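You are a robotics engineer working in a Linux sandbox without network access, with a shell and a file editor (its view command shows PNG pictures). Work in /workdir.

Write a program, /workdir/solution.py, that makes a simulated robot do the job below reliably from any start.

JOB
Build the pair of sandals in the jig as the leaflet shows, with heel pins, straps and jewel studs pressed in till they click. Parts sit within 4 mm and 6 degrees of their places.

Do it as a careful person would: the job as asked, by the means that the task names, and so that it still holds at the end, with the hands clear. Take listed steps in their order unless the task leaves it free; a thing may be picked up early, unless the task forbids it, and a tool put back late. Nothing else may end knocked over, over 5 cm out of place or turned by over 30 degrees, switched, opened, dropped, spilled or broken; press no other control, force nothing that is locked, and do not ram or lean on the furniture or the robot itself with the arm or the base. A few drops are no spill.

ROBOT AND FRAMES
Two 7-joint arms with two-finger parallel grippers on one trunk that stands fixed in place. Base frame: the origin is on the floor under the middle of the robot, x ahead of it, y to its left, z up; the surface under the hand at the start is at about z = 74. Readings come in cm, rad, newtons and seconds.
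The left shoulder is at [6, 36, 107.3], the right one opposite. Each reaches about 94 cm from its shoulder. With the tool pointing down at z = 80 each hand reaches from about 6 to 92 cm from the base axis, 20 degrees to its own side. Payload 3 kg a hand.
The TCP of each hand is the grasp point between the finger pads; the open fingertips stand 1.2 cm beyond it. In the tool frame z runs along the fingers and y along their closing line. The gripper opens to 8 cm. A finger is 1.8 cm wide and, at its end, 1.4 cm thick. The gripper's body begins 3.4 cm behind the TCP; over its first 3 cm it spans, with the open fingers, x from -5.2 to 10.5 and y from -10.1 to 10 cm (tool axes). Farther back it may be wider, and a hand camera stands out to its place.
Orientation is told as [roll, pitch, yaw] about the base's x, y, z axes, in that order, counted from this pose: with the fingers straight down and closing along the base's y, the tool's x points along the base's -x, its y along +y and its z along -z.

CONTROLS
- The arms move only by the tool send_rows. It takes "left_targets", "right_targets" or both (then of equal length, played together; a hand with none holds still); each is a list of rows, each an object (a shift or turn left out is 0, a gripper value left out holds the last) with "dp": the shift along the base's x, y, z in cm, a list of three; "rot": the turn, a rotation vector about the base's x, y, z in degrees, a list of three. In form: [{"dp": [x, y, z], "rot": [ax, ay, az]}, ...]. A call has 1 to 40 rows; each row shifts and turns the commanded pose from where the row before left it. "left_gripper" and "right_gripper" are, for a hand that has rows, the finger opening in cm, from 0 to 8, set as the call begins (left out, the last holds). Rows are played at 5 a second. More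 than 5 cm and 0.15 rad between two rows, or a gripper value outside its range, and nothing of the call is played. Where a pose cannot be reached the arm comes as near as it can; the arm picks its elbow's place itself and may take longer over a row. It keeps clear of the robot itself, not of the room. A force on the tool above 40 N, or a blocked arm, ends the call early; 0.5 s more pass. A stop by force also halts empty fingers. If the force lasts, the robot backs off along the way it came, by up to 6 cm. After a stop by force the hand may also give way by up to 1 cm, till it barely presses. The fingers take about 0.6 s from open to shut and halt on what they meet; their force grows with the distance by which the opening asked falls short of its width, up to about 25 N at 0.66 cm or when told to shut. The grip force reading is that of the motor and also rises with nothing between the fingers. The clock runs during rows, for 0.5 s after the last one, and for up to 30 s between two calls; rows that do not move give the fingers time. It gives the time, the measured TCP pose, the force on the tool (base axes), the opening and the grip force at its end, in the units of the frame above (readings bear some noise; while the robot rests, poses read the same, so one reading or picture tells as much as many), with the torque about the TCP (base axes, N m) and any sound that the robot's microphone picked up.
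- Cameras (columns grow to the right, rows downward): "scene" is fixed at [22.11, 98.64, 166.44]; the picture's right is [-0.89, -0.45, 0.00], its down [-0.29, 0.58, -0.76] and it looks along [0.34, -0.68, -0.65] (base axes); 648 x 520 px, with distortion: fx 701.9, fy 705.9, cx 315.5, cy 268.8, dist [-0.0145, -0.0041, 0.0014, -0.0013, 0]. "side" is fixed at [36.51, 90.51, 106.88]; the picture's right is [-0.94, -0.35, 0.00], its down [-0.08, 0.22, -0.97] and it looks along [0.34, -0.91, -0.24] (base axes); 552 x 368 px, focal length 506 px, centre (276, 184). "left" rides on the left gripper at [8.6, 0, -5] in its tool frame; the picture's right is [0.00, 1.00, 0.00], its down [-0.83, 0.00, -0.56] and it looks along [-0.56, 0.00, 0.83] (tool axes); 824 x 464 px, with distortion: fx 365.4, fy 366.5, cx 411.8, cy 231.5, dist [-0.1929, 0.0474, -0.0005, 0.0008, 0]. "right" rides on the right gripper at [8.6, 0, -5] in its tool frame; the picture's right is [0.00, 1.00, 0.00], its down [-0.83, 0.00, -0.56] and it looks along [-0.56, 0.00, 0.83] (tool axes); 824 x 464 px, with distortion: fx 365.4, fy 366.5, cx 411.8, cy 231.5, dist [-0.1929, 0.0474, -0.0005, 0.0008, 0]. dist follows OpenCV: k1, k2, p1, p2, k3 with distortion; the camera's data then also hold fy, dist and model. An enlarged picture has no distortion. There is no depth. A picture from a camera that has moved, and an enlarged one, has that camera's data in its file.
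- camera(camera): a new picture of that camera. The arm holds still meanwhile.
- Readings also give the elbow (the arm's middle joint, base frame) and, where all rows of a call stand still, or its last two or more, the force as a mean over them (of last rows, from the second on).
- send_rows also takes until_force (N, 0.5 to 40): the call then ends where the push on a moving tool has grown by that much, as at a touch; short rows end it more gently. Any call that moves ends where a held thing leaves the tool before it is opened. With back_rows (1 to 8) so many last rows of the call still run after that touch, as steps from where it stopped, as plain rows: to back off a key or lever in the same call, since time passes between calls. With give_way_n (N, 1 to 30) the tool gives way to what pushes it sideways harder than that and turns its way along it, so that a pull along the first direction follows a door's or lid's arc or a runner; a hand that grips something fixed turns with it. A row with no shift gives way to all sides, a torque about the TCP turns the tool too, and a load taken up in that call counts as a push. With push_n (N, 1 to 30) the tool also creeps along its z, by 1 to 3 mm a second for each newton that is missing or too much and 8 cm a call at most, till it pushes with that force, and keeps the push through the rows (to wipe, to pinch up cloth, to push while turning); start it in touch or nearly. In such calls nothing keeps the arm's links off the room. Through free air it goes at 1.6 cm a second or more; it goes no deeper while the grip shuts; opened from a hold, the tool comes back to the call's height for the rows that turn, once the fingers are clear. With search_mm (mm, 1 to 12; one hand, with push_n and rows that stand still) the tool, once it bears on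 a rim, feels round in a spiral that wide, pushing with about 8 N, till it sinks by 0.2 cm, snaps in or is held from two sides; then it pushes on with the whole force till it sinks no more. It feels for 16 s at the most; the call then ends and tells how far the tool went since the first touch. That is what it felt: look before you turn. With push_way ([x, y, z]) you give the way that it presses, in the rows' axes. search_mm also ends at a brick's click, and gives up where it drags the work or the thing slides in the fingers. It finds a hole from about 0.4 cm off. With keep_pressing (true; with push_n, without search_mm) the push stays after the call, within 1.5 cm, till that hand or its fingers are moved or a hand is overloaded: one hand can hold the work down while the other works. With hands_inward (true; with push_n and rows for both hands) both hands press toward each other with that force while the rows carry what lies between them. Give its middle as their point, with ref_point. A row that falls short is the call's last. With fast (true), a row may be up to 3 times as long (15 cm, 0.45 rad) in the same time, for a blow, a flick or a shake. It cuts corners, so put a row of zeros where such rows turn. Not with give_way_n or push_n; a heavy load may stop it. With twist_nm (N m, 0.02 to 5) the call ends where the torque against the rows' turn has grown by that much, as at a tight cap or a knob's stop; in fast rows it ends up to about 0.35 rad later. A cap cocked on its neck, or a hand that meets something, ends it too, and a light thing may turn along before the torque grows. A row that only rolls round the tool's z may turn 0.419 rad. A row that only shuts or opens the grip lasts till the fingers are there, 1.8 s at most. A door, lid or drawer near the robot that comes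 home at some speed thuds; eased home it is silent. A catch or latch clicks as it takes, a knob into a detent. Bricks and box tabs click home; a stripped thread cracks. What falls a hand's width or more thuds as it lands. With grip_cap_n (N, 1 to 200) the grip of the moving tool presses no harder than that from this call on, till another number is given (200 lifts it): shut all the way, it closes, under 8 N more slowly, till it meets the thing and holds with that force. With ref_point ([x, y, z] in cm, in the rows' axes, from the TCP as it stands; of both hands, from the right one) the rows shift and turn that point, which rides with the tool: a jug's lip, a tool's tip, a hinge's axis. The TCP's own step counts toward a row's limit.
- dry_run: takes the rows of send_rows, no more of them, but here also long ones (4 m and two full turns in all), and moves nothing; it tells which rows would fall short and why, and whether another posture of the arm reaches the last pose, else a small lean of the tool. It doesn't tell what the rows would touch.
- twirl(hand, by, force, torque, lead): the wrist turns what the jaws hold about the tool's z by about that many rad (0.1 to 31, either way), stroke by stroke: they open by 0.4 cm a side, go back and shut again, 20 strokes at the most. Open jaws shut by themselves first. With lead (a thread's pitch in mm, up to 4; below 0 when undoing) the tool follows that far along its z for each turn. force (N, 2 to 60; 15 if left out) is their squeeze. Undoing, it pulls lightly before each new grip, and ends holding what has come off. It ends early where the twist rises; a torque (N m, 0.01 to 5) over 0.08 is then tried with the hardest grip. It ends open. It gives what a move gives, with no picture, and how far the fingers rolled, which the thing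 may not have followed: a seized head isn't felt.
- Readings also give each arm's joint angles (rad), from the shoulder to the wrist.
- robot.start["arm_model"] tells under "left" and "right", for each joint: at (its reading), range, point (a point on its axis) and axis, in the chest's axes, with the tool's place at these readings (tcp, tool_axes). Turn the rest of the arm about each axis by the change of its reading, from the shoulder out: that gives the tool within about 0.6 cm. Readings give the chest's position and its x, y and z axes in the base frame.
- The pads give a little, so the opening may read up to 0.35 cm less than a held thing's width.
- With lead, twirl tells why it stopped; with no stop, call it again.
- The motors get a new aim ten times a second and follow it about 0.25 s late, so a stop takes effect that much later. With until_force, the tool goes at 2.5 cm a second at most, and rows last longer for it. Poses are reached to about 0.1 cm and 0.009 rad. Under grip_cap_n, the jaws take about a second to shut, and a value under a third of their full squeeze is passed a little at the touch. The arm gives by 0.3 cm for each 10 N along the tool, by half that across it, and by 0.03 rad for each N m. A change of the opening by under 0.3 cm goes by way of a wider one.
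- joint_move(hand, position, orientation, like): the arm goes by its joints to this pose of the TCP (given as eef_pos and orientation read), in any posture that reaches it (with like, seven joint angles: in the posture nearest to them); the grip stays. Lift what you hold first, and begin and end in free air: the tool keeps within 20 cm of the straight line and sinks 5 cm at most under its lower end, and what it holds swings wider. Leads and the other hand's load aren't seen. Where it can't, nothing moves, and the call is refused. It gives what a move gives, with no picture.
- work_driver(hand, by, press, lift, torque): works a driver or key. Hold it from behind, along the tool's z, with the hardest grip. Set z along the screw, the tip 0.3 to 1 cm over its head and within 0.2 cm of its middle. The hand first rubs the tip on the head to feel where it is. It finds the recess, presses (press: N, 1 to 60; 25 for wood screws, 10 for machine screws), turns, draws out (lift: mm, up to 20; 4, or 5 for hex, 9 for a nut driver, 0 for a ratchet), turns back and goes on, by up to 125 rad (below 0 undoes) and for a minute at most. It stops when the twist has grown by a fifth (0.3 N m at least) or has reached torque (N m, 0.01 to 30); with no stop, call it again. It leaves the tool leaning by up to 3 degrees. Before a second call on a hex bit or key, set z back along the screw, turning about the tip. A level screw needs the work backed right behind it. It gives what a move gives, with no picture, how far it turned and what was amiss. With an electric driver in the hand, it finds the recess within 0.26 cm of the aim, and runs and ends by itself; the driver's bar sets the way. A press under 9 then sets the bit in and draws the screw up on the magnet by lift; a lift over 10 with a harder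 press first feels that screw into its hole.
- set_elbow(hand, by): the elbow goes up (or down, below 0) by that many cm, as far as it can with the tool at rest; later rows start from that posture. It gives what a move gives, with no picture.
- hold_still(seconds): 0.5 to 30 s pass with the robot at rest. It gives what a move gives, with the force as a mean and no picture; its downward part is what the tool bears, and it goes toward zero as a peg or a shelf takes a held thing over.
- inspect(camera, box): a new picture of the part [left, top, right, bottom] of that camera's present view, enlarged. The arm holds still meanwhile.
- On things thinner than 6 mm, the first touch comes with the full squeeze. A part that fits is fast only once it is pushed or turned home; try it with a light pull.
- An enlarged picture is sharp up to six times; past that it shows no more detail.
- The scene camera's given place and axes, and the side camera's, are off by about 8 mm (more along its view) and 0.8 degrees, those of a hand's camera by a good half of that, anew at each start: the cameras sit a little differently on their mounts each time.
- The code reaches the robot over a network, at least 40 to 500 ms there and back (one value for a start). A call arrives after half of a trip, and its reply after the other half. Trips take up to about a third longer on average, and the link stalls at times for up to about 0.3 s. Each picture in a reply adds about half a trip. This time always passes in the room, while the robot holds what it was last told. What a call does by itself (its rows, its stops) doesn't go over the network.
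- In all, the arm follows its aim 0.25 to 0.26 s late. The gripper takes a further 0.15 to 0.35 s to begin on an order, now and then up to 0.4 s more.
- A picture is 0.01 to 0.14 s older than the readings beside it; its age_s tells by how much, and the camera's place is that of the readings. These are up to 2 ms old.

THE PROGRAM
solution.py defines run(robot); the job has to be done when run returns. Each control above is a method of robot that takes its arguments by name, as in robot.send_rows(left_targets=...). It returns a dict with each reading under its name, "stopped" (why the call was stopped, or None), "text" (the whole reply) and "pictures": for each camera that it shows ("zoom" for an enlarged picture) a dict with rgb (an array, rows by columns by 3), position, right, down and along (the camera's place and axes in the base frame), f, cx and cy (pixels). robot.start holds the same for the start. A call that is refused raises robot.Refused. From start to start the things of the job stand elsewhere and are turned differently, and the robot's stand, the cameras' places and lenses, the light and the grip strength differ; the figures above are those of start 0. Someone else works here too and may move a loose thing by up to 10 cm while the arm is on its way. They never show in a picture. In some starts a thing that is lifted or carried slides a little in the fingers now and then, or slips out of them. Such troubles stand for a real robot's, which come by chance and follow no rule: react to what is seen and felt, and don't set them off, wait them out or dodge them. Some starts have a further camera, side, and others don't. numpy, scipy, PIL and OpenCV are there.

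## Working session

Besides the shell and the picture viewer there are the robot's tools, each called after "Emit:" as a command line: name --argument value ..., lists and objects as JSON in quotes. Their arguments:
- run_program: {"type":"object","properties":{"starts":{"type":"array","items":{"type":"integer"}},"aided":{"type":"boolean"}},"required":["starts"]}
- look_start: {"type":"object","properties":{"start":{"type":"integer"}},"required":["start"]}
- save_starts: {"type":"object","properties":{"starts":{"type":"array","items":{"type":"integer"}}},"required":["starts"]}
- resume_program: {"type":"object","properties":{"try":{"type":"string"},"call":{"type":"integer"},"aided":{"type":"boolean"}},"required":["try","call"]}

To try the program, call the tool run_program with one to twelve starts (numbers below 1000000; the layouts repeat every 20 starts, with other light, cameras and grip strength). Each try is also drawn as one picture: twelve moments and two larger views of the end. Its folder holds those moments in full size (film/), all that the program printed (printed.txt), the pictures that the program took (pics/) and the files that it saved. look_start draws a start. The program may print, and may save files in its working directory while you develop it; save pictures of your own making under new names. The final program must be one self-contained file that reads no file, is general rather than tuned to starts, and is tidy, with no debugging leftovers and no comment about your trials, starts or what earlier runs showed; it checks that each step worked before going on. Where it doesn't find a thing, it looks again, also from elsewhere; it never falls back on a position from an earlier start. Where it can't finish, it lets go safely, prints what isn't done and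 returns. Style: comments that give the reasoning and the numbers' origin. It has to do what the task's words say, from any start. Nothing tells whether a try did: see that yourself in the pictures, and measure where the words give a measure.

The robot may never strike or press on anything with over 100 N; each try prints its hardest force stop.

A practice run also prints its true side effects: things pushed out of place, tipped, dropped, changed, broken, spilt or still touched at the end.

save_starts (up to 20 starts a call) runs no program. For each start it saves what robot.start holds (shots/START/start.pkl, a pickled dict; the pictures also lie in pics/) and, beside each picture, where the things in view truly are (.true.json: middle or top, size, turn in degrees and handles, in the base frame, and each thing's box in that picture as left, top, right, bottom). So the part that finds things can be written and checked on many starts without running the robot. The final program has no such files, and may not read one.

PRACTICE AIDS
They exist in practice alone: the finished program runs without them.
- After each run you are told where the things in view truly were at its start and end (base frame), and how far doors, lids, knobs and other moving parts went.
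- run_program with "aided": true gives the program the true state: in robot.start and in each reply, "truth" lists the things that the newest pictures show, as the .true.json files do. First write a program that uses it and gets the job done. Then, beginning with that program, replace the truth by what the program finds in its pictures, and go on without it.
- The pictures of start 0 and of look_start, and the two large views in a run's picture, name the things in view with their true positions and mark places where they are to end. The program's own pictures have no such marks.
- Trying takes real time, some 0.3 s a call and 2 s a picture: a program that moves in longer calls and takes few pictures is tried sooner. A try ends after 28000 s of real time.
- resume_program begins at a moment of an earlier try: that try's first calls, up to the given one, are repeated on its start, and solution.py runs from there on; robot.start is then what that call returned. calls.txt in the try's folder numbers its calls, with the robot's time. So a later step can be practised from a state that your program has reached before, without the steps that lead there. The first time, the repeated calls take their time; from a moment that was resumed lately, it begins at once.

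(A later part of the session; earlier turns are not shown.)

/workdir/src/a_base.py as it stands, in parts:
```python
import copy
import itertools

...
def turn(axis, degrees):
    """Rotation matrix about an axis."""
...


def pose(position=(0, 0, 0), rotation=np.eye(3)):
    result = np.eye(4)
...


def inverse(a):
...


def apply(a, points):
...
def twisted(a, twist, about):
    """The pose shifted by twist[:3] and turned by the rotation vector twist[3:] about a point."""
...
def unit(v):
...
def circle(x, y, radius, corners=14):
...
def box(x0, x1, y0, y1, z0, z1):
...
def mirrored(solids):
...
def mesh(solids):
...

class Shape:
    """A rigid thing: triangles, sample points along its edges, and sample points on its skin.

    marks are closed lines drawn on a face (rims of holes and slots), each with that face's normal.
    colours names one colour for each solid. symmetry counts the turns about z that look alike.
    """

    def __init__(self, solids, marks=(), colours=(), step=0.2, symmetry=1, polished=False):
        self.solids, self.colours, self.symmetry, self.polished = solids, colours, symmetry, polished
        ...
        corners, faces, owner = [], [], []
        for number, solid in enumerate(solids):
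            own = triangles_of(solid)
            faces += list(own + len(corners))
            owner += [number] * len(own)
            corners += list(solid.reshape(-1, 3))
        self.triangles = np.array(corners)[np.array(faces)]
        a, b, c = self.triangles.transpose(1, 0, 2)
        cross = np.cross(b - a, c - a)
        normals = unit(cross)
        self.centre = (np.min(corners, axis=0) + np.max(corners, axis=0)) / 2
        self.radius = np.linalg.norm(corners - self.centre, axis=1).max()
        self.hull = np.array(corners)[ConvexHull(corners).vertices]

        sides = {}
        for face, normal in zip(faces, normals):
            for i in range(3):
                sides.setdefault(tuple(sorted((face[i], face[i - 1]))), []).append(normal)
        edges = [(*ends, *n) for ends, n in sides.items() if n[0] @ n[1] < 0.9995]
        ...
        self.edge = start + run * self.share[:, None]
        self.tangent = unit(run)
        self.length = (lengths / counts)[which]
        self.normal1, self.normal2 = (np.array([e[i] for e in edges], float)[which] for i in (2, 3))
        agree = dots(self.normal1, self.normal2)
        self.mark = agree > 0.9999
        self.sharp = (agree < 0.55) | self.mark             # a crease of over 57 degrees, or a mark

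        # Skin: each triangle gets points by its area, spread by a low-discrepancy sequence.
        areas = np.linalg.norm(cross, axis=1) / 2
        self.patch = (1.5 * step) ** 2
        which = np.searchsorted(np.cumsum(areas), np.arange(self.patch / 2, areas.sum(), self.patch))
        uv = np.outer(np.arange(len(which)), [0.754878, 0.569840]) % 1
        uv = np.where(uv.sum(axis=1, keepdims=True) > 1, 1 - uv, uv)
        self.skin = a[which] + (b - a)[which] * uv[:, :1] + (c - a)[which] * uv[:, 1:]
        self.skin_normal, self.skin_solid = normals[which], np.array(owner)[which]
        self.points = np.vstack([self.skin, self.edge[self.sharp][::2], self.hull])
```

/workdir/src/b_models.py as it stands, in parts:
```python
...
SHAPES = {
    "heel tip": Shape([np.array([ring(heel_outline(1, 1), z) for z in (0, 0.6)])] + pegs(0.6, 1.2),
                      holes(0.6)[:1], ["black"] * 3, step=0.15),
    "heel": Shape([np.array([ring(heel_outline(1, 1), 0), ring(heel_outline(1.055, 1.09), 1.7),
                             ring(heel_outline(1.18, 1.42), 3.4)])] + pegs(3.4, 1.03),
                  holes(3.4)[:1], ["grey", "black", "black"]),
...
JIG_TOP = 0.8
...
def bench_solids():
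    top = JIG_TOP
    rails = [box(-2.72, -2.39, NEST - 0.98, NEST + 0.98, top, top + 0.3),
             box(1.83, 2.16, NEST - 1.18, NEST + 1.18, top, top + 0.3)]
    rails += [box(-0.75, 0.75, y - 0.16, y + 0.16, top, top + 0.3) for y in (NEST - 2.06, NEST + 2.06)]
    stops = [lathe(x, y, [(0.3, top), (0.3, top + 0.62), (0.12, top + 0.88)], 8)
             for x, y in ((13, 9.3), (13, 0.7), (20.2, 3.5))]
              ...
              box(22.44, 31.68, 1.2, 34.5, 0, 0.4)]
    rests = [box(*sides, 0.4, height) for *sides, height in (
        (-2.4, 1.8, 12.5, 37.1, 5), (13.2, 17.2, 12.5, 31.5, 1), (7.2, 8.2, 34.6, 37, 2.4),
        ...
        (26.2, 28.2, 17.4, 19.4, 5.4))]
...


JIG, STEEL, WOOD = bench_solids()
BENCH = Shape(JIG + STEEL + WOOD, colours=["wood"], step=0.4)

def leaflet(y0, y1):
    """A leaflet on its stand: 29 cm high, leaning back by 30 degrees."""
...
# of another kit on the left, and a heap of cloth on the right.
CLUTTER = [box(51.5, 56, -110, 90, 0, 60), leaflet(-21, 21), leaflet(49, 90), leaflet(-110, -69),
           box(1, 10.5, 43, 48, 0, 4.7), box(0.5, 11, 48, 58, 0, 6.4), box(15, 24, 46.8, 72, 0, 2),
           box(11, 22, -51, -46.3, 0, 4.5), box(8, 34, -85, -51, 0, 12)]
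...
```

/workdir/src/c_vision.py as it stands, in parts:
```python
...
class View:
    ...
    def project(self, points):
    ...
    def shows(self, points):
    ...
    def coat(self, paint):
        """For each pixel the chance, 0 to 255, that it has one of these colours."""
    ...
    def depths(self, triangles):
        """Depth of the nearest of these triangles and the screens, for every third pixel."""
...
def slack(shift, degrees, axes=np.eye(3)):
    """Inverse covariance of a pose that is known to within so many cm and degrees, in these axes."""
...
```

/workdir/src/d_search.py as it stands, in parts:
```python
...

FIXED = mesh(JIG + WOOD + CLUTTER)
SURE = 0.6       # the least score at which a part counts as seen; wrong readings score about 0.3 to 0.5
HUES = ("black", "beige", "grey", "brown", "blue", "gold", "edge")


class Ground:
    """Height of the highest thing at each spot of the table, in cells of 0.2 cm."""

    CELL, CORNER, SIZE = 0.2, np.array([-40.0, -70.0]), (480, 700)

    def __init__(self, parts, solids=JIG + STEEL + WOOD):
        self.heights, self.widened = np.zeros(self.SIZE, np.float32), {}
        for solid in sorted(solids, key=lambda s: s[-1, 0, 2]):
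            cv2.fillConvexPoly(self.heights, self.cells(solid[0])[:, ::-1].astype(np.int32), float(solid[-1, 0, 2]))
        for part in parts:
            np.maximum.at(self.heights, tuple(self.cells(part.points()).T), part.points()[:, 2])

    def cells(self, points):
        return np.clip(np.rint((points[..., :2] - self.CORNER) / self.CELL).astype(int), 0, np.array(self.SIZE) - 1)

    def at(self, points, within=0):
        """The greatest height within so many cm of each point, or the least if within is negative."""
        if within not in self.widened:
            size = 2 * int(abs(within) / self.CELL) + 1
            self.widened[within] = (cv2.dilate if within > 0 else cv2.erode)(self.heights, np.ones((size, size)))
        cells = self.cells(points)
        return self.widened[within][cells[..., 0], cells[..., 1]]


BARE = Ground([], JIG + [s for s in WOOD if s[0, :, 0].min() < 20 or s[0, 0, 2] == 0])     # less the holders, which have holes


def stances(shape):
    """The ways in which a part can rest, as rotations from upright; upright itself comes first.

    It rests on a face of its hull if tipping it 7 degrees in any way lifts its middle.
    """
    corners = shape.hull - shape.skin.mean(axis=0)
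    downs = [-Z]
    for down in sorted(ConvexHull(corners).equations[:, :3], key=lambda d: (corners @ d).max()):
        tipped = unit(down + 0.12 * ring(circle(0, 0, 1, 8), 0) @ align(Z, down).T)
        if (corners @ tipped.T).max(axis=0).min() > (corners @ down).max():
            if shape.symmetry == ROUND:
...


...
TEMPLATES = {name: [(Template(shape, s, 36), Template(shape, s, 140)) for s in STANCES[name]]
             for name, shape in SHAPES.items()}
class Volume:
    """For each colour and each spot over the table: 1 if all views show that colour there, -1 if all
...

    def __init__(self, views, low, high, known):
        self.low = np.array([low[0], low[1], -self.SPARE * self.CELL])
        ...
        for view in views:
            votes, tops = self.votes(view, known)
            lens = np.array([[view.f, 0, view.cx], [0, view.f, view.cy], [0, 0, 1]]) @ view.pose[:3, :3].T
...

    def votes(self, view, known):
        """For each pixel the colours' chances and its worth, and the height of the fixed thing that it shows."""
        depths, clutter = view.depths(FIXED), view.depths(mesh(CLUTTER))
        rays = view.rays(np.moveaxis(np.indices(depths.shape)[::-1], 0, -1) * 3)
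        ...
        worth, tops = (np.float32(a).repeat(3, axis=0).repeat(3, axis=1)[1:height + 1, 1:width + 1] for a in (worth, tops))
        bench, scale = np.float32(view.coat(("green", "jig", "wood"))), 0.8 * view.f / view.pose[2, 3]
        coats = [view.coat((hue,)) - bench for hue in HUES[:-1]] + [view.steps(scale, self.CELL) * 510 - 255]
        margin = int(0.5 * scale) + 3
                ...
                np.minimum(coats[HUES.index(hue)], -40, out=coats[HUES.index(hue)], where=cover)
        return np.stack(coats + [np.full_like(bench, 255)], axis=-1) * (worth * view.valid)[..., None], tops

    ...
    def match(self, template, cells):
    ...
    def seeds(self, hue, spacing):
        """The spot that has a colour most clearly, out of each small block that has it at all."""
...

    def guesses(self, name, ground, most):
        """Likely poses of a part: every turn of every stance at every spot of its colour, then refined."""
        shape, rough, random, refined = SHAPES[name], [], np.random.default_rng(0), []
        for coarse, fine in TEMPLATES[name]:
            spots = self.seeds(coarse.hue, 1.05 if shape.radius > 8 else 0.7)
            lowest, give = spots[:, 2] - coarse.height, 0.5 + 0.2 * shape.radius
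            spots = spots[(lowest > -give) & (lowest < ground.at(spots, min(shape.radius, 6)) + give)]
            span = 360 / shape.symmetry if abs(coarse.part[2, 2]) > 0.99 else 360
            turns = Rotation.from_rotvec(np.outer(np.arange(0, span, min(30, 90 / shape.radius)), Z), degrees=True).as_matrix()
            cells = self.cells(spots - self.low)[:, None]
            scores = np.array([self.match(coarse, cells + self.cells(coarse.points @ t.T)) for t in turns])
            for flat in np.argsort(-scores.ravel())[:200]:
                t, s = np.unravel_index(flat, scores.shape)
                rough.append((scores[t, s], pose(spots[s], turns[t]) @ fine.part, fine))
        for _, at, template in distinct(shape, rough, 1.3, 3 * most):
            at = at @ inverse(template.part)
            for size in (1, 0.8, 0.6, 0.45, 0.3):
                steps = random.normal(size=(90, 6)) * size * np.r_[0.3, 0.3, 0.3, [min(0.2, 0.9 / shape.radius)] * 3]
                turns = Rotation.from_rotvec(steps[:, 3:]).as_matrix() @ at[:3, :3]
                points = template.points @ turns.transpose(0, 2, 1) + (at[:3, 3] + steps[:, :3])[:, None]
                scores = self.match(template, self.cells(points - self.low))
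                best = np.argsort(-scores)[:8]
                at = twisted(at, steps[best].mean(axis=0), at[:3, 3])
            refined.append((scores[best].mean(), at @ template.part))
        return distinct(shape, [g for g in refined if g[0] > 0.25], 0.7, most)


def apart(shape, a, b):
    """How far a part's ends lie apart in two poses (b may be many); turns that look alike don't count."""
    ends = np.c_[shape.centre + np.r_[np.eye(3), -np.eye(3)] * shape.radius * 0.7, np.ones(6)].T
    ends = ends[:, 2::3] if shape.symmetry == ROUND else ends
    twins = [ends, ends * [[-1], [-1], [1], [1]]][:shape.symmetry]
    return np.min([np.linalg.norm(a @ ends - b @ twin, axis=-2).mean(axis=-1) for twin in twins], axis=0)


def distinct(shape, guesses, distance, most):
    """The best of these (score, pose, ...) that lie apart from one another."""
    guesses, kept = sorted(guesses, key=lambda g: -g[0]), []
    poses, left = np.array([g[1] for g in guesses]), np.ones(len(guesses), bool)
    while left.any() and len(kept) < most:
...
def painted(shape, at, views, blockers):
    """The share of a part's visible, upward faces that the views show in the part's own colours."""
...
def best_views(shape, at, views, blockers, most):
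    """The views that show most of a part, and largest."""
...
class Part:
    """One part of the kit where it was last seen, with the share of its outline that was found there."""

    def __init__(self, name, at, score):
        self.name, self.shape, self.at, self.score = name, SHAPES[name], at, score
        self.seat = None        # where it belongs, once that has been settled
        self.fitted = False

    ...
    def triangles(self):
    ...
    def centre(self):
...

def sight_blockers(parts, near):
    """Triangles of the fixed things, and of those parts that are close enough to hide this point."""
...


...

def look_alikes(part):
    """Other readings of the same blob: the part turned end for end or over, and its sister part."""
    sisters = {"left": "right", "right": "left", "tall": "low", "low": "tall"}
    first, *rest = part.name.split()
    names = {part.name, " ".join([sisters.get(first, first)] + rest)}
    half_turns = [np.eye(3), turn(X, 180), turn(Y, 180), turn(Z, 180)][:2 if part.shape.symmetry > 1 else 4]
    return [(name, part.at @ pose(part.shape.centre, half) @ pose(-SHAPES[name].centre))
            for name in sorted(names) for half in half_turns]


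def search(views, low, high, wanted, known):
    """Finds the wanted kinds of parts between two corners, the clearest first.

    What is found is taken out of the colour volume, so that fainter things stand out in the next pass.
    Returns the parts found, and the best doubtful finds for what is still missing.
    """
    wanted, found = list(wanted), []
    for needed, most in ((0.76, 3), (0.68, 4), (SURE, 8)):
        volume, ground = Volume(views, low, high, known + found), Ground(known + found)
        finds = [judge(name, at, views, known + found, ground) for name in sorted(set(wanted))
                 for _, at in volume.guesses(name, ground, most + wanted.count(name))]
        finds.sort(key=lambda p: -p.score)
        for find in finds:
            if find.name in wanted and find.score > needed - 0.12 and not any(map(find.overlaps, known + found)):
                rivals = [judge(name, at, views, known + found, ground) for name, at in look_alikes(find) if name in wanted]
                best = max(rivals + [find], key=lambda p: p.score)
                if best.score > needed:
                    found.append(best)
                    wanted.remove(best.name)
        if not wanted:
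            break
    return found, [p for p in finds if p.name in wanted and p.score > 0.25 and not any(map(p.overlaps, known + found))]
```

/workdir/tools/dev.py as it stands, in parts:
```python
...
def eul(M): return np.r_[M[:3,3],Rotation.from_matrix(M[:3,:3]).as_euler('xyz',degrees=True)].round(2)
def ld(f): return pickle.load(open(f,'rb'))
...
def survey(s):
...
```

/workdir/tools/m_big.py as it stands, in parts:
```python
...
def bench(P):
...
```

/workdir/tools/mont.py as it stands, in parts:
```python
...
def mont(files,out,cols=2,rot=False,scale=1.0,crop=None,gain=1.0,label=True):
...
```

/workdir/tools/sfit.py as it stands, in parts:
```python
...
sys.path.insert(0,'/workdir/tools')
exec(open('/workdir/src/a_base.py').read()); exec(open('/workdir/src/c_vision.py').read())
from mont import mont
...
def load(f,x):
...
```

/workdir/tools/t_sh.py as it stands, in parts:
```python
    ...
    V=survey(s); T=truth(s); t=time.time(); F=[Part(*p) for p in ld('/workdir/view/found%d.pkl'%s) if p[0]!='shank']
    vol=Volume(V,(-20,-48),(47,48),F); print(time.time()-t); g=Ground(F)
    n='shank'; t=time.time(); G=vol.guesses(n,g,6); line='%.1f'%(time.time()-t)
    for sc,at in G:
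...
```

View /workdir/view/a.png

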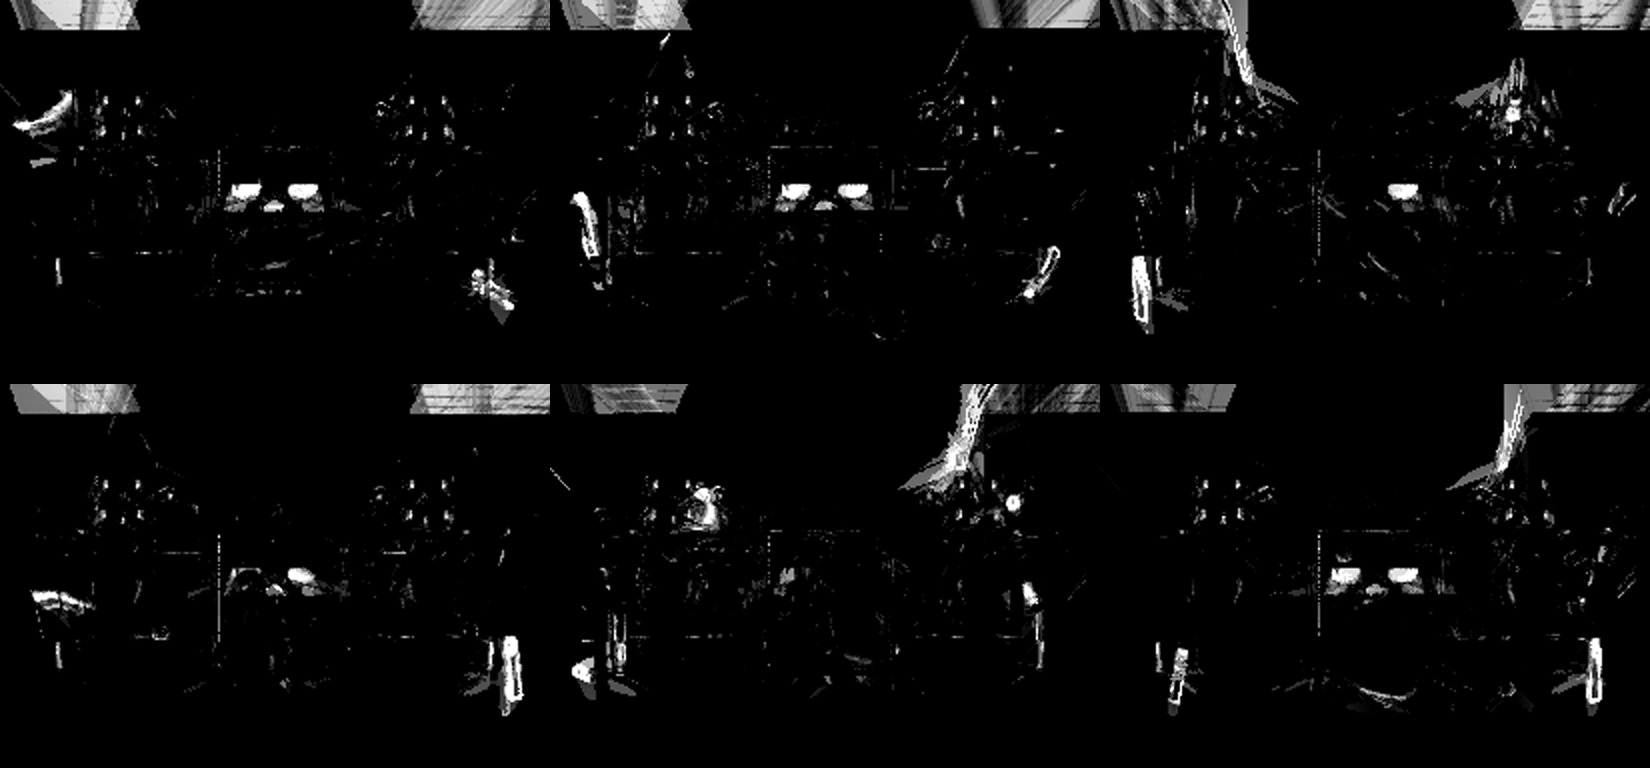

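```bash
cd /workdir; python - <<'E'
s=open('/workdir/src/d_search.py').read()
a=s.index('    def guesses'); b=s.index('def apart')
s=s[:a]+'''    def guesses(self, name, ground, most):
        """Likely poses of a part: every turn of every stance at every spot of its colour, then refined.

        Some stances match more easily than others, so each gets its turn.
        """
        shape, rough, refined = SHAPES[name], [], []
        for coarse, fine in TEMPLATES[name]:
            spots = self.seeds(coarse.hue, 1.05 if shape.radius > 8 else 0.7)
            lowest, give = spots[:, 2] - coarse.height, 0.5 + 0.2 * shape.radius
            spots = spots[(lowest > -give) & (lowest < ground.at(spots, min(shape.radius, 6)) + give)]
            span = 360 / shape.symmetry if abs(coarse.part[2, 2]) > 0.99 else 360
            turns = Rotation.from_rotvec(np.outer(np.arange(0, span, min(30, 60 / shape.radius)), Z), degrees=True).as_matrix()
            cells = self.cells(spots - self.low)[:, None]
            scores = np.array([self.match(coarse, cells + self.cells(coarse.points @ t.T)) for t in turns])
            best = [np.unravel_index(flat, scores.shape) for flat in np.argsort(-scores.ravel())[:200]]
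            own = distinct(shape, [(scores[t, s], pose(spots[s], turns[t]) @ fine.part) for t, s in best], 1.3, 2 * most)
            rough += [(score - 0.08 * rank, at, fine) for rank, (score, at) in enumerate(own)]
        for _, at, template in sorted(rough, key=lambda g: -g[0])[:3 * most]:
            refined.append((*self.refine(shape, template, at), template))
        ranked = []
        for _, template in TEMPLATES[name]:
            own = distinct(shape, [g for g in refined if g[2] is template and g[0] > 0.2], 0.7, most)
            ranked += [(score - 0.08 * rank, at) for rank, (score, at, _) in enumerate(own)]
        return distinct(shape, ranked, 0.5, most)

    def refine(self, shape, template, at):
        """Climbs to the best match nearby: tries small moves at random and follows the best tenth."""
        at, random = at @ inverse(template.part), np.random.default_rng(0)
        for size in (1, 1, 0.8, 0.6, 0.45, 0.3):
            steps = random.normal(size=(90, 6)) * size * np.r_[0.3, 0.3, 0.3, [min(0.2, 0.9 / shape.radius)] * 3]
            turns = Rotation.from_rotvec(steps[:, 3:]).as_matrix() @ at[:3, :3]
            points = template.points @ turns.transpose(0, 2, 1) + (at[:3, 3] + steps[:, :3])[:, None]
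            scores = self.match(template, self.cells(points - self.low))
            best = np.argsort(-scores)[:8]
            at = twisted(at, steps[best].mean(axis=0), at[:3, 3])
        return scores[best].mean(), at @ template.part


'''+s[b:]
open('/workdir/src/d_search.py','w').write(s)
E
cd tools; sed -i 's/vol.guesses(n,g,6)/vol.guesses(n,g,14)/; s/line+=.*/line+=" | %.2f e%.2f d%.1f t%d"%(sc,p.score,d,angle(p.at[:3,2],Z)) if d<4 else " | -"/; s/; print(time.time()-t)//' t_sh.py
python t_sh.py 2 5 11 12 14 15
cat > t_leaf.py <<'E'
from dev import *
ims=[]
for s in (0,11,14,15):
    V=survey(s)
    for v in (V[4],V[5],V[10],V[11]):
        im=v.rgb.copy()
        for c in CLUTTER:
            for i in range(4):
                for a,b in ((c[0,i],c[1,i]),(c[0,i],c[0,i-1]),(c[1,i],c[1,i-1])):
                    P=np.linspace(a,b,60); P=P[v.shows(P)]
                    for q in v.project(P): cv2.circle(im,(int(q[0]),int(q[1])),2,(255,0,255),-1)
        ims.append(im[::-1,::-1])
mont(ims,'/workdir/view/a.png',4,scale=.42)
E
python t_leaf.py
```

```text
2 1.5 | 0.58 e0.19 d2.0 t106 | 0.55 e0.20 d2.0 t102 | 0.45 e0.31 d1.4 t13 | - | 0.43 e0.21 d1.9 t104 | 0.35 e0.14 d1.9 t103 | - | 0.28 e0.21 d1.8 t132 | 0.25 e0.21 d1.9 t150 | 0.24 e0.20 d3.0 t122 | - | - | 0.16 e0.20 d0.8 t146 | -
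5 1.7 | - | 0.45 e0.21 d1.0 t95 | 0.42 e0.25 d1.7 t32 | - | - | - | 0.32 e0.18 d1.9 t103 | 0.27 e0.23 d1.1 t96 | 0.25 e0.18 d2.3 t144 | 0.24 e0.35 d1.8 t146 | - | - | - | -
11 1.4 | 0.83 e0.65 d0.1 t17 | 0.62 e0.19 d0.6 t78 | 0.58 e0.21 d0.4 t75 | 0.50 e0.24 d3.3 t99 | 0.50 e0.31 d1.5 t79 | - | 0.41 e0.64 d0.1 t17 | 0.40 e0.44 d1.4 t2 | 0.39 e0.34 d2.8 t101 | 0.37 e0.45 d3.1 t149 | - | 0.30 e0.26 d1.6 t42 | 0.29 e0.78 d0.1 t17 | 0.27 e0.32 d3.2 t137
12 0.7 | 0.65 e0.47 d2.5 t134 | 0.64 e0.64 d0.1 t18 | 0.63 e0.23 d0.5 t80 | 0.62 e0.24 d1.6 t76 | 0.58 e0.64 d0.2 t20 | 0.51 e0.22 d1.8 t74 | 0.50 e0.59 d0.9 t76 | 0.45 e0.34 d0.7 t29 | 0.44 e0.48 d2.3 t136 | 0.40 e0.48 d0.4 t74 | 0.39 e0.41 d2.9 t152 | 0.36 e0.78 d0.0 t17 | 0.32 e0.22 d0.3 t72 | 0.32 e0.18 d0.4 t77
14 0.9 | - | - | 0.59 e0.83 d0.0 t0 | - | - | - | - | - | - | - | - | - | - | -
15 0.8 | 0.73 e0.33 d0.8 t95 | 0.70 e0.21 d0.5 t84 | 0.60 e0.40 d2.4 t150 | 0.54 e0.23 d1.4 t79 | 0.53 e0.39 d2.9 t170 | 0.53 e0.30 d2.5 t85 | - | - | 0.39 e0.61 d2.2 t166 | - | 0.38 e0.24 d1.9 t36 | 0.36 e0.35 d2.1 t84 | 0.35 e0.29 d1.0 t8 | -
```

View /workdir/view/a.png

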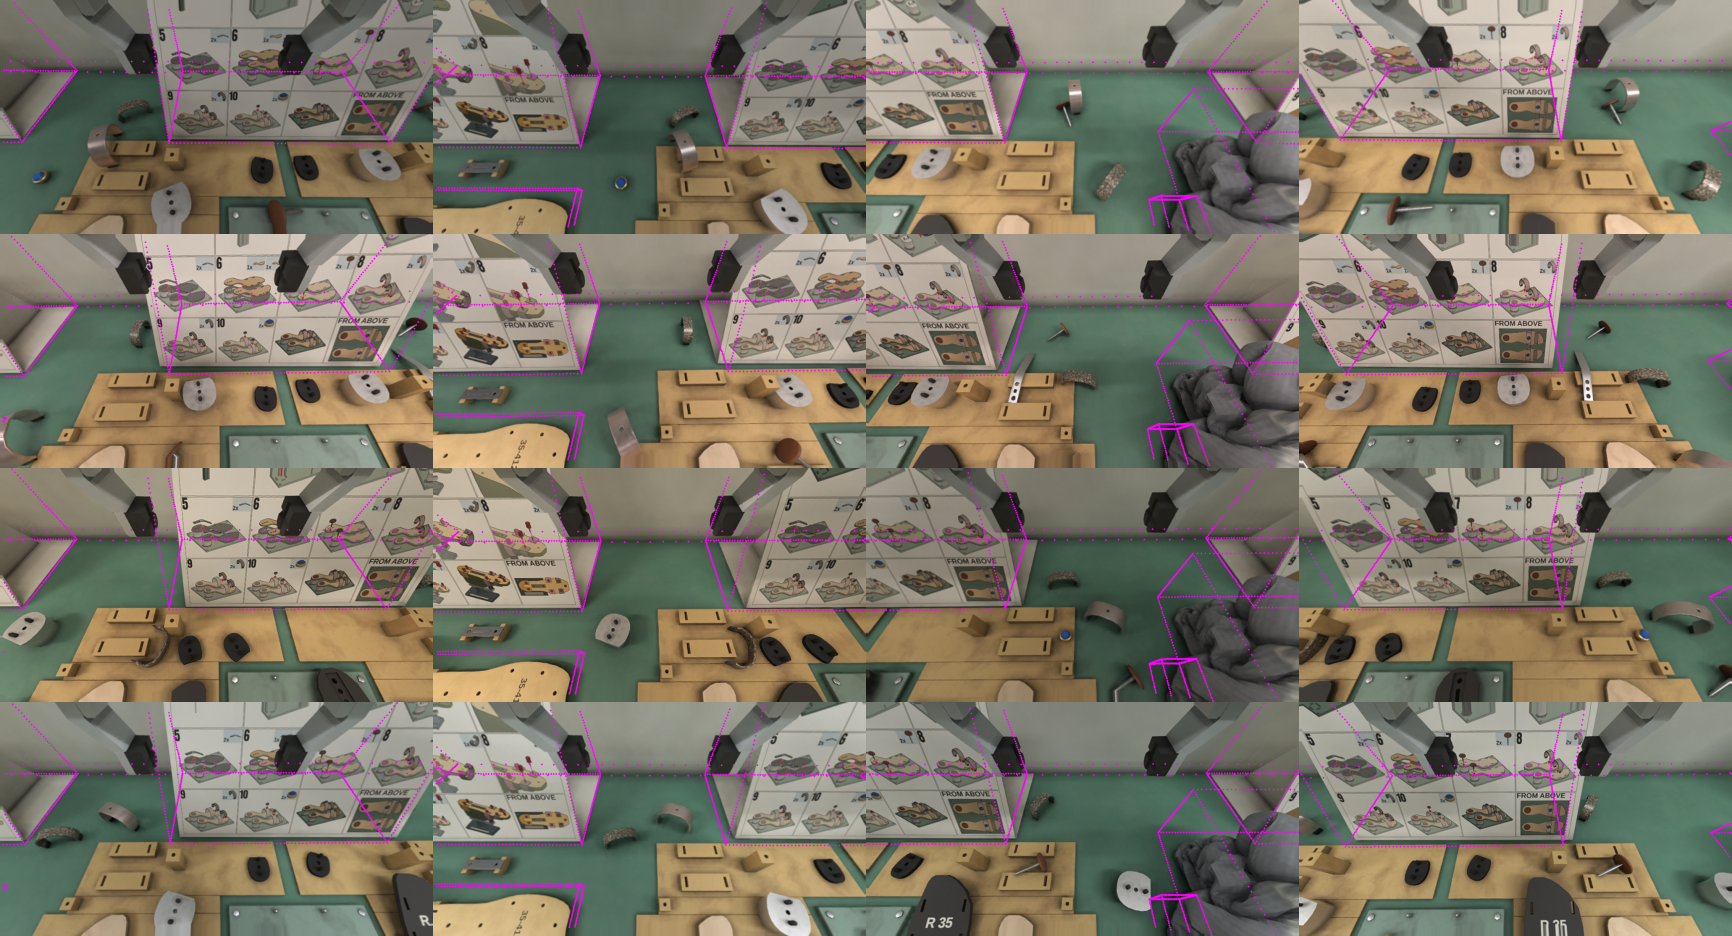

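```bash
cd /workdir
grep -h -i -m6 "dry\|short\|reach" runs/00[2345]*/printed.txt | cut -c1-600 | head -12; python - <<'E'
import pickle,numpy as np
np.set_printoptions(precision=3,suppress=True)
s=pickle.load(open('/workdir/shots/0/start.pkl','rb'))
print([k for k in s])
for h in ('left','right'):
    m=s['arm_model'][h]
    for k,v in m.items(): print(h,k,v)
E
```

```text
['stopped', 'text', 'time_s', 'left_eef_pos', 'left_orientation', 'left_wrist_force', 'left_ft_torque', 'left_opening', 'left_gripper_force', 'left_joint angles', 'left_elbow', 'right_eef_pos', 'right_orientation', 'right_wrist_force', 'right_ft_torque', 'right_opening', 'right_gripper_force', 'right_joint angles', 'right_elbow', 'chest position', 'chest axes', 'pictures', 'arm_model']
left at [0.1768, -0.29199, 0.13265, 2.46283, 0.04625, 0.96883, 0.27803]
left range [[-2.86234, 2.86234], [-1.72788, 1.72788], [-2.86234, 2.86234], [0.10472, 3.03687], [-2.86234, 2.86234], [-0.57596, 3.12414], [-3.64774, 2.07694]]
left point [[6.0, 36.0, 0.0], [6.0, 36.0, 0.0], [-2.96, 37.6, 30.26], [4.56, 35.15, 32.62], [39.38, 24.82, 17.67], [39.38, 24.82, 17.67], [47.85, 22.41, 6.97]]
left axis [[0.0, 0.0, -1.0], [0.1759, 0.9844, 0.0], [0.2834, -0.0506, -0.9577], [0.299, 0.9535, 0.0381], [-0.7927, 0.226, 0.5662], [0.2742, 0.9617, 0.0], [-0.0001, 0.0001, 1.0]]
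left slides [False, False, False, False, False, False, False]
left tcp [47.85, 22.41, -3.03]
left tool_axes [[-1.0, -0.0004, -0.0001], [-0.0004, 1.0, -0.0001], [0.0001, -0.0001, -1.0]]
right at [0.09128, -0.1597, 0.08063, 2.36876, 0.01588, 0.93218, 0.16092]
right range [[-2.86234, 2.86234], [-1.72788, 1.72788], [-2.86234, 2.86234], [0.10472, 3.03687], [-2.86234, 2.86234], [-0.57596, 3.12414], [-3.64774, 2.07694]]
right point [[6.0, -36.0, 0.0], [6.0, -36.0, 0.0], [1.0, -36.46, 31.2], [9.02, -35.06, 32.51], [44.28, -29.19, 16.23], [44.28, -29.19, 16.23], [52.97, -27.78, 5.53]]
right axis [[0.0, 0.0, 1.0], [-0.0911, 0.9958, 0.0], [-0.1583, -0.0145, 0.9873], [-0.1699, 0.9854, -0.0128], [0.7924, 0.1289, -0.5962], [-0.1605, 0.987, 0.0], [-0.0001, 0.0, -1.0]]
right slides [False, False, False, False, False, False, False]
right tcp [52.97, -27.78, -4.47]
right tool_axes [[-1.0, -0.0003, 0.0001], [-0.0003, 1.0, 0.0], [-0.0001, 0.0, -1.0]]
```

```bash
cd /workdir; python - <<'E'
s=open('/workdir/src/d_search.py').read()
# ---- ground
a=s.index('FIXED = mesh'); b=s.index('def stances')
s=s[:a]+'''HUES = ("black", "beige", "grey", "brown", "blue", "gold", "edge")
SURE = 0.6      # the least score at which a part counts as seen; wrong readings score about 0.2 to 0.5


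class Ground:
    """Height of the highest thing at each spot of the table, in cells of 0.1 cm."""

    CELL, CORNER, SIZE = 0.1, np.array([-36.0, -72.0]), (920, 1440)

    def __init__(self, solids):
        self.heights, self.widened = np.zeros(self.SIZE, np.float32), {}
        layers = []
        for solid in solids:
            count = 1 if np.allclose(solid[0, :, :2], solid[-1, :, :2], atol=0.3) else 30
            rings = np.linspace(solid[0], solid[-1], count + 1)
            layers += [(upper[0, 2], lower) for lower, upper in zip(rings, rings[1:])]
        for height, outline in sorted(layers, key=lambda layer: layer[0]):
            cv2.fillConvexPoly(self.heights, self.cells(outline)[:, ::-1].astype(np.int32), float(height))

    def bearing(self, parts):
        """This ground with parts lying on it."""
        other = copy.copy(self)
        other.heights, other.widened = self.heights.copy(), {}
        for part in parts:
            cloud = apply(part.at, part.shape.cloud)
            np.maximum.at(other.heights, tuple(self.cells(cloud).T), np.float32(cloud[:, 2]))
        return other

    def cells(self, points):
        return np.clip(((points[..., :2] - self.CORNER) / self.CELL + 0.5).astype(int), 0, np.array(self.SIZE) - 1)

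    def at(self, points, within):
        """The greatest height within so many cm of each point, or the least if within is negative."""
        size = 2 * round(abs(within) / self.CELL) + 1
        if (within > 0, size) not in self.widened:
            disc = cv2.getStructuringElement(cv2.MORPH_ELLIPSE if size < 16 else cv2.MORPH_RECT, (size, size))
            self.widened[within > 0, size] = (cv2.dilate if within > 0 else cv2.erode)(self.heights, disc)
        cells = self.cells(points)
        return self.widened[within > 0, size][cells[..., 0], cells[..., 1]]


'''+s[b:]
s=s.replace('def __init__(self, views, low, high, known):','def __init__(self, views, low, high, bench, known):').replace('self.votes(view, known)','self.votes(view, bench, known)').replace('def votes(self, view, known)','def votes(self, view, bench, known)')
s=s.replace("depths, clutter = view.depths(FIXED), view.depths(mesh(CLUTTER))","depths, clutter = view.depths(bench.triangles), view.depths(mesh(bench.clutter))")
s=s.replace("bench, scale = np.float32(view.coat","bare, scale = np.float32(view.coat").replace("view.coat((hue,)) - bench for","view.coat((hue,)) - bare for").replace("np.full_like(bench, 255)","np.full_like(bare, 255)")
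a=s.index('def sight_blockers')
s=s[:a]+'''def look_alikes(part):
    """Other readings of the same blob: the part turned end for end or over, and its sister part."""
    sisters = {"left": "right", "right": "left", "tall": "low", "low": "tall"}
    first, *rest = part.name.split()
    names = {part.name, " ".join([sisters.get(first, first)] + rest)}
    half_turns = [np.eye(3), turn(X, 180), turn(Y, 180), turn(Z, 180)][:2 if part.shape.symmetry > 1 else 4]
    return [(name, part.at @ pose(part.shape.centre, half) @ pose(-SHAPES[name].centre))
            for name in sorted(names) for half in half_turns]


class Bench:
    """What is known of the work place, in the bench's frame."""

    def __init__(self):
        self.parts = []
        self.solid = Ground(JIG + BOARDS + RESTS)       # the holders have holes that a part may stand in
        self.put_up(leaflet(-24, 24))

    def put_up(self, stand):
        self.clutter = CLUTTER + [stand]
        self.triangles, self.bare = mesh(JIG + WOOD + self.clutter), Ground(JIG + STEEL + WOOD + self.clutter)

    def find_leaflet(self, views):
        """The leaflet behind the jig isn't fixed to the racks; till it is found it is taken to be wider."""
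        shape = Shape([leaflet(-21, 21)], colours=["grey"], step=0.5)
        known = slack((0.5, 0.6, 0.01), (0.01, 0.01, 0.5))
        at, score, _ = max((fit(shape, pose((0, y, 0)), views, (0.8, 0.5, 0.3, 0.2, 0.12), known, [mesh(WOOD)])
                            for y in np.arange(-3, 3.1)), key=lambda found: found[1])
        if score > 0.3:
            self.put_up(apply(at, leaflet(-21.3, 21.3)))
        return at, score

    def others(self, *parts):
        return [p for p in self.parts if p not in parts]

    def blockers(self, parts, near):
        """Triangles of the fixed things, and of those parts that are close enough to hide this point."""
        return [self.triangles] + [p.triangles() for p in parts if np.linalg.norm(p.centre() - near) < p.shape.radius + 12]

    def judge(self, name, at, views, others, ground, reaches=(0.8, 0.5, 0.3, 0.2, 0.12)):
        """Fits a guess to the pictures. It scores less if it has the wrong colour, floats or sinks in."""
        shape = SHAPES[name]
        blockers = self.blockers(others, apply(at, shape.centre))
        views = best_views(shape, at, views, blockers, 4)
        if len(views) < 2:
            return Part(name, at, 0, views)
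        at, edges, visible = fit(shape, at, views, reaches, slack(0.6, 15), blockers)
        points = apply(at, shape.points)
        floats, sinks = (points[:, 2] - ground.at(points, 0.3)).min(), (self.solid.at(points, -0.5) - points[:, 2]).max()
        rests = np.interp(max(floats, sinks), [0.25, 1], [1, 0.5])
        colour = np.interp(painted(shape, at, views, blockers), [0.2, 0.55], [0.9 if shape.polished else 0.5, 1])
        return Part(name, at, edges * rests * colour * np.interp(visible, [0.2, 0.6], [0.6, 1]), views)

    def search(self, views, low, high, wanted, known):
        """Finds the wanted kinds of parts between two corners, the clearest first.

        What is found is taken out of the colour volume, so that fainter things stand out in the next pass.
        Returns the parts found, and the doubtful finds for what is still missing.
        """
        wanted, found, explained = list(wanted), [], None
        for needed, most in ((0.76, 2), (0.68, 5), (SURE, 12)):
            if explained != len(found):
                explained, volume = len(found), Volume(views, low, high, self, known + found)
                ground = self.bare.bearing(known + found)
            finds = [self.judge(name, at, views, known + found, ground) for name in sorted(set(wanted))
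                     for _, at in volume.guesses(name, ground, most + wanted.count(name))]
            finds.sort(key=lambda p: -p.score)
            for find in finds:
                if find.name in wanted and find.score > needed - 0.15 and not any(map(find.overlaps, known + found)):
                    rivals = [self.judge(name, at, views, known + found, ground)
                              for name, at in look_alikes(find) if name in wanted]
                    best = max(rivals + [find], key=lambda p: p.score)
                    if best.score > needed:
                        found.append(best)
                        wanted.remove(best.name)
            if not wanted:
                break
        return found, [p for p in finds if p.name in wanted and not any(map(p.overlaps, known + found))]
'''
s=s.replace('''    def __init__(self, name, at, score):
        self.name, self.shape, self.at, self.score = name, SHAPES[name], at, score
''','''    def __init__(self, name, at, score=0, views=()):
        self.name, self.shape, self.at, self.score, self.views = name, SHAPES[name], at, score, list(views)
''')
open('/workdir/src/d_search.py','w').write(s)

s=open('/workdir/src/b_models.py').read()
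a=s.index('    rests = [box'); b=s.index('BENCH = Shape')
s=s[:a]+'''    rests = [box(-2.4, 1.8, 12.5, 37.1, 0.4, 5), box(13.2, 17.2, 12.5, 31.5, 0.4, 1), box(7.2, 8.2, 34.6, 37, 0.4, 2.4)]
    holders = [box(20.4, 22, 32.8, 34.4, 0.4, 2), box(23.1, 25.7, 22.8, 30.8, 0.4, 1.6),
               box(28.5, 31.1, 22.8, 30.8, 0.4, 1.6), box(26.2, 28.2, 17.4, 19.4, 0.4, 5.4)]
    return [solids + mirrored(solids) for solids in (rails + stops + bolts, boards, rests, holders)]


STEEL, BOARDS, RESTS, HOLDERS = bench_solids()
JIG, WOOD = [box(-3.55, 20.95, -10.16, 10.16, 0, JIG_TOP)], BOARDS + RESTS + HOLDERS
'''+s[b:]
s=s.replace('box(51.5, 56, -110, 90, 0, 60), leaflet(-21, 21), leaflet(49','box(51.5, 56, -110, 90, 0, 60), leaflet(49')
open('/workdir/src/b_models.py','w').write(s)

s=open('/workdir/src/a_base.py').read()
a=s.index('        # Skin: each triangle')
s=s[:a]+'''        self.skin, which = scatter(self.triangles, 1.5 * step)
        self.skin_normal, self.skin_solid = normals[which], np.array(owner)[which]
        self.points = np.vstack([self.skin, self.edge[self.sharp][::2], self.hull])

    @functools.cached_property
    def cloud(self):
        """Points close enough together to leave no gap in a map of 0.1 cm cells."""
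        return np.vstack([scatter(self.triangles, 0.1)[0], self.edge, self.hull])
'''
s=s.replace('''        cross = np.cross(b - a, c - a)
        normals = unit(cross)
''','''        normals = unit(np.cross(b - a, c - a))
''').replace('import itertools','import functools\nimport itertools')
s=s.replace('''class Shape:''','''def scatter(triangles, spacing):
    """Points spread over triangles by a low-discrepancy sequence, and the triangle that each lies on."""
    a, b, c = triangles.transpose(1, 0, 2)
    areas = np.cumsum(np.linalg.norm(np.cross(b - a, c - a), axis=1) / 2)
    which = np.searchsorted(areas, np.arange(spacing ** 2 / 2, areas[-1], spacing ** 2))
    uv = np.outer(np.arange(len(which)), [0.754878, 0.569840]) % 1
    uv = np.where(uv.sum(axis=1, keepdims=True) > 1, 1 - uv, uv)
    return a[which] + (b - a)[which] * uv[:, :1] + (c - a)[which] * uv[:, 1:], which


class Shape:''')
open('/workdir/src/a_base.py','w').write(s)
E
cd tools; cat > t_leaf.py <<'E'
from dev import *
print(ld('/workdir/runs/009_start10/nest0.pkl')['pic']['cx'],ld('/workdir/runs/009_start10/nest0.pkl')['pic']['along'],ld('/workdir/runs/009_start10/c00.pkl')['pic']['along'])
for s in range(20):
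    V=survey(s); B=Bench(); t=time.time(); at,q=B.find_leaflet([V[i] for i in (2,3,4,5,8,9,10,11)]); print(s,eul(at)[[0,1,5]],round(q,2),'%.1f'%(time.time()-t),end=' | ')
E
python t_leaf.py
```

```text
249.0 [ 0.696 -0.003 -0.718] [ 0.696 -0.003 -0.718]
0 [ 0.06 -0.01 -0.01] 0.79 2.1 | 1 [ 0.5   2.62 -0.58] 0.52 1.6 | 2 [ 0.06 -0.04  0.06] 0.82 2.1 | 3 [ 0.08 -0.05  0.08] 0.75 2.1 | 4 [ 0.34  2.03 -0.29] 0.73 2.1 | 5 [ 0.67 -0.14 -0.04] 0.68 2.1 | 6 [ 0.08  0.02 -0.02] 0.73 1.6 | 7 [ 0.08  0.01 -0.02] 0.8 2.2 | 8 [ 0.07 -0.13  0.15] 0.68 2.2 | 9 [ 0.09 -0.   -0.  ] 0.67 2.1 | 10 [ 0.63 -1.05  0.61] 0.44 1.9 | 11 [ 0.73  2.41 -0.95] 0.4 2.0 | 12 [ 0.07 -0.03  0.03] 0.65 2.0 | 13 [ 0.09  0.01 -0.01] 0.69 2.2 | 14 [ 0.04 -3.4   0.18] 0.67 2.1 | 15 [ 0.52 -1.6  -0.44] 0.57 2.1 | 16 [ 0.08 -0.04  0.04] 0.8 2.0 | 17 [ 0.66 -0.16 -0.01] 0.68 2.0 | 18 [ 0.08 -0.03  0.05] 0.72 2.2 | 19 [ 0.08  0.07 -0.09] 0.67 2.2 | 
```

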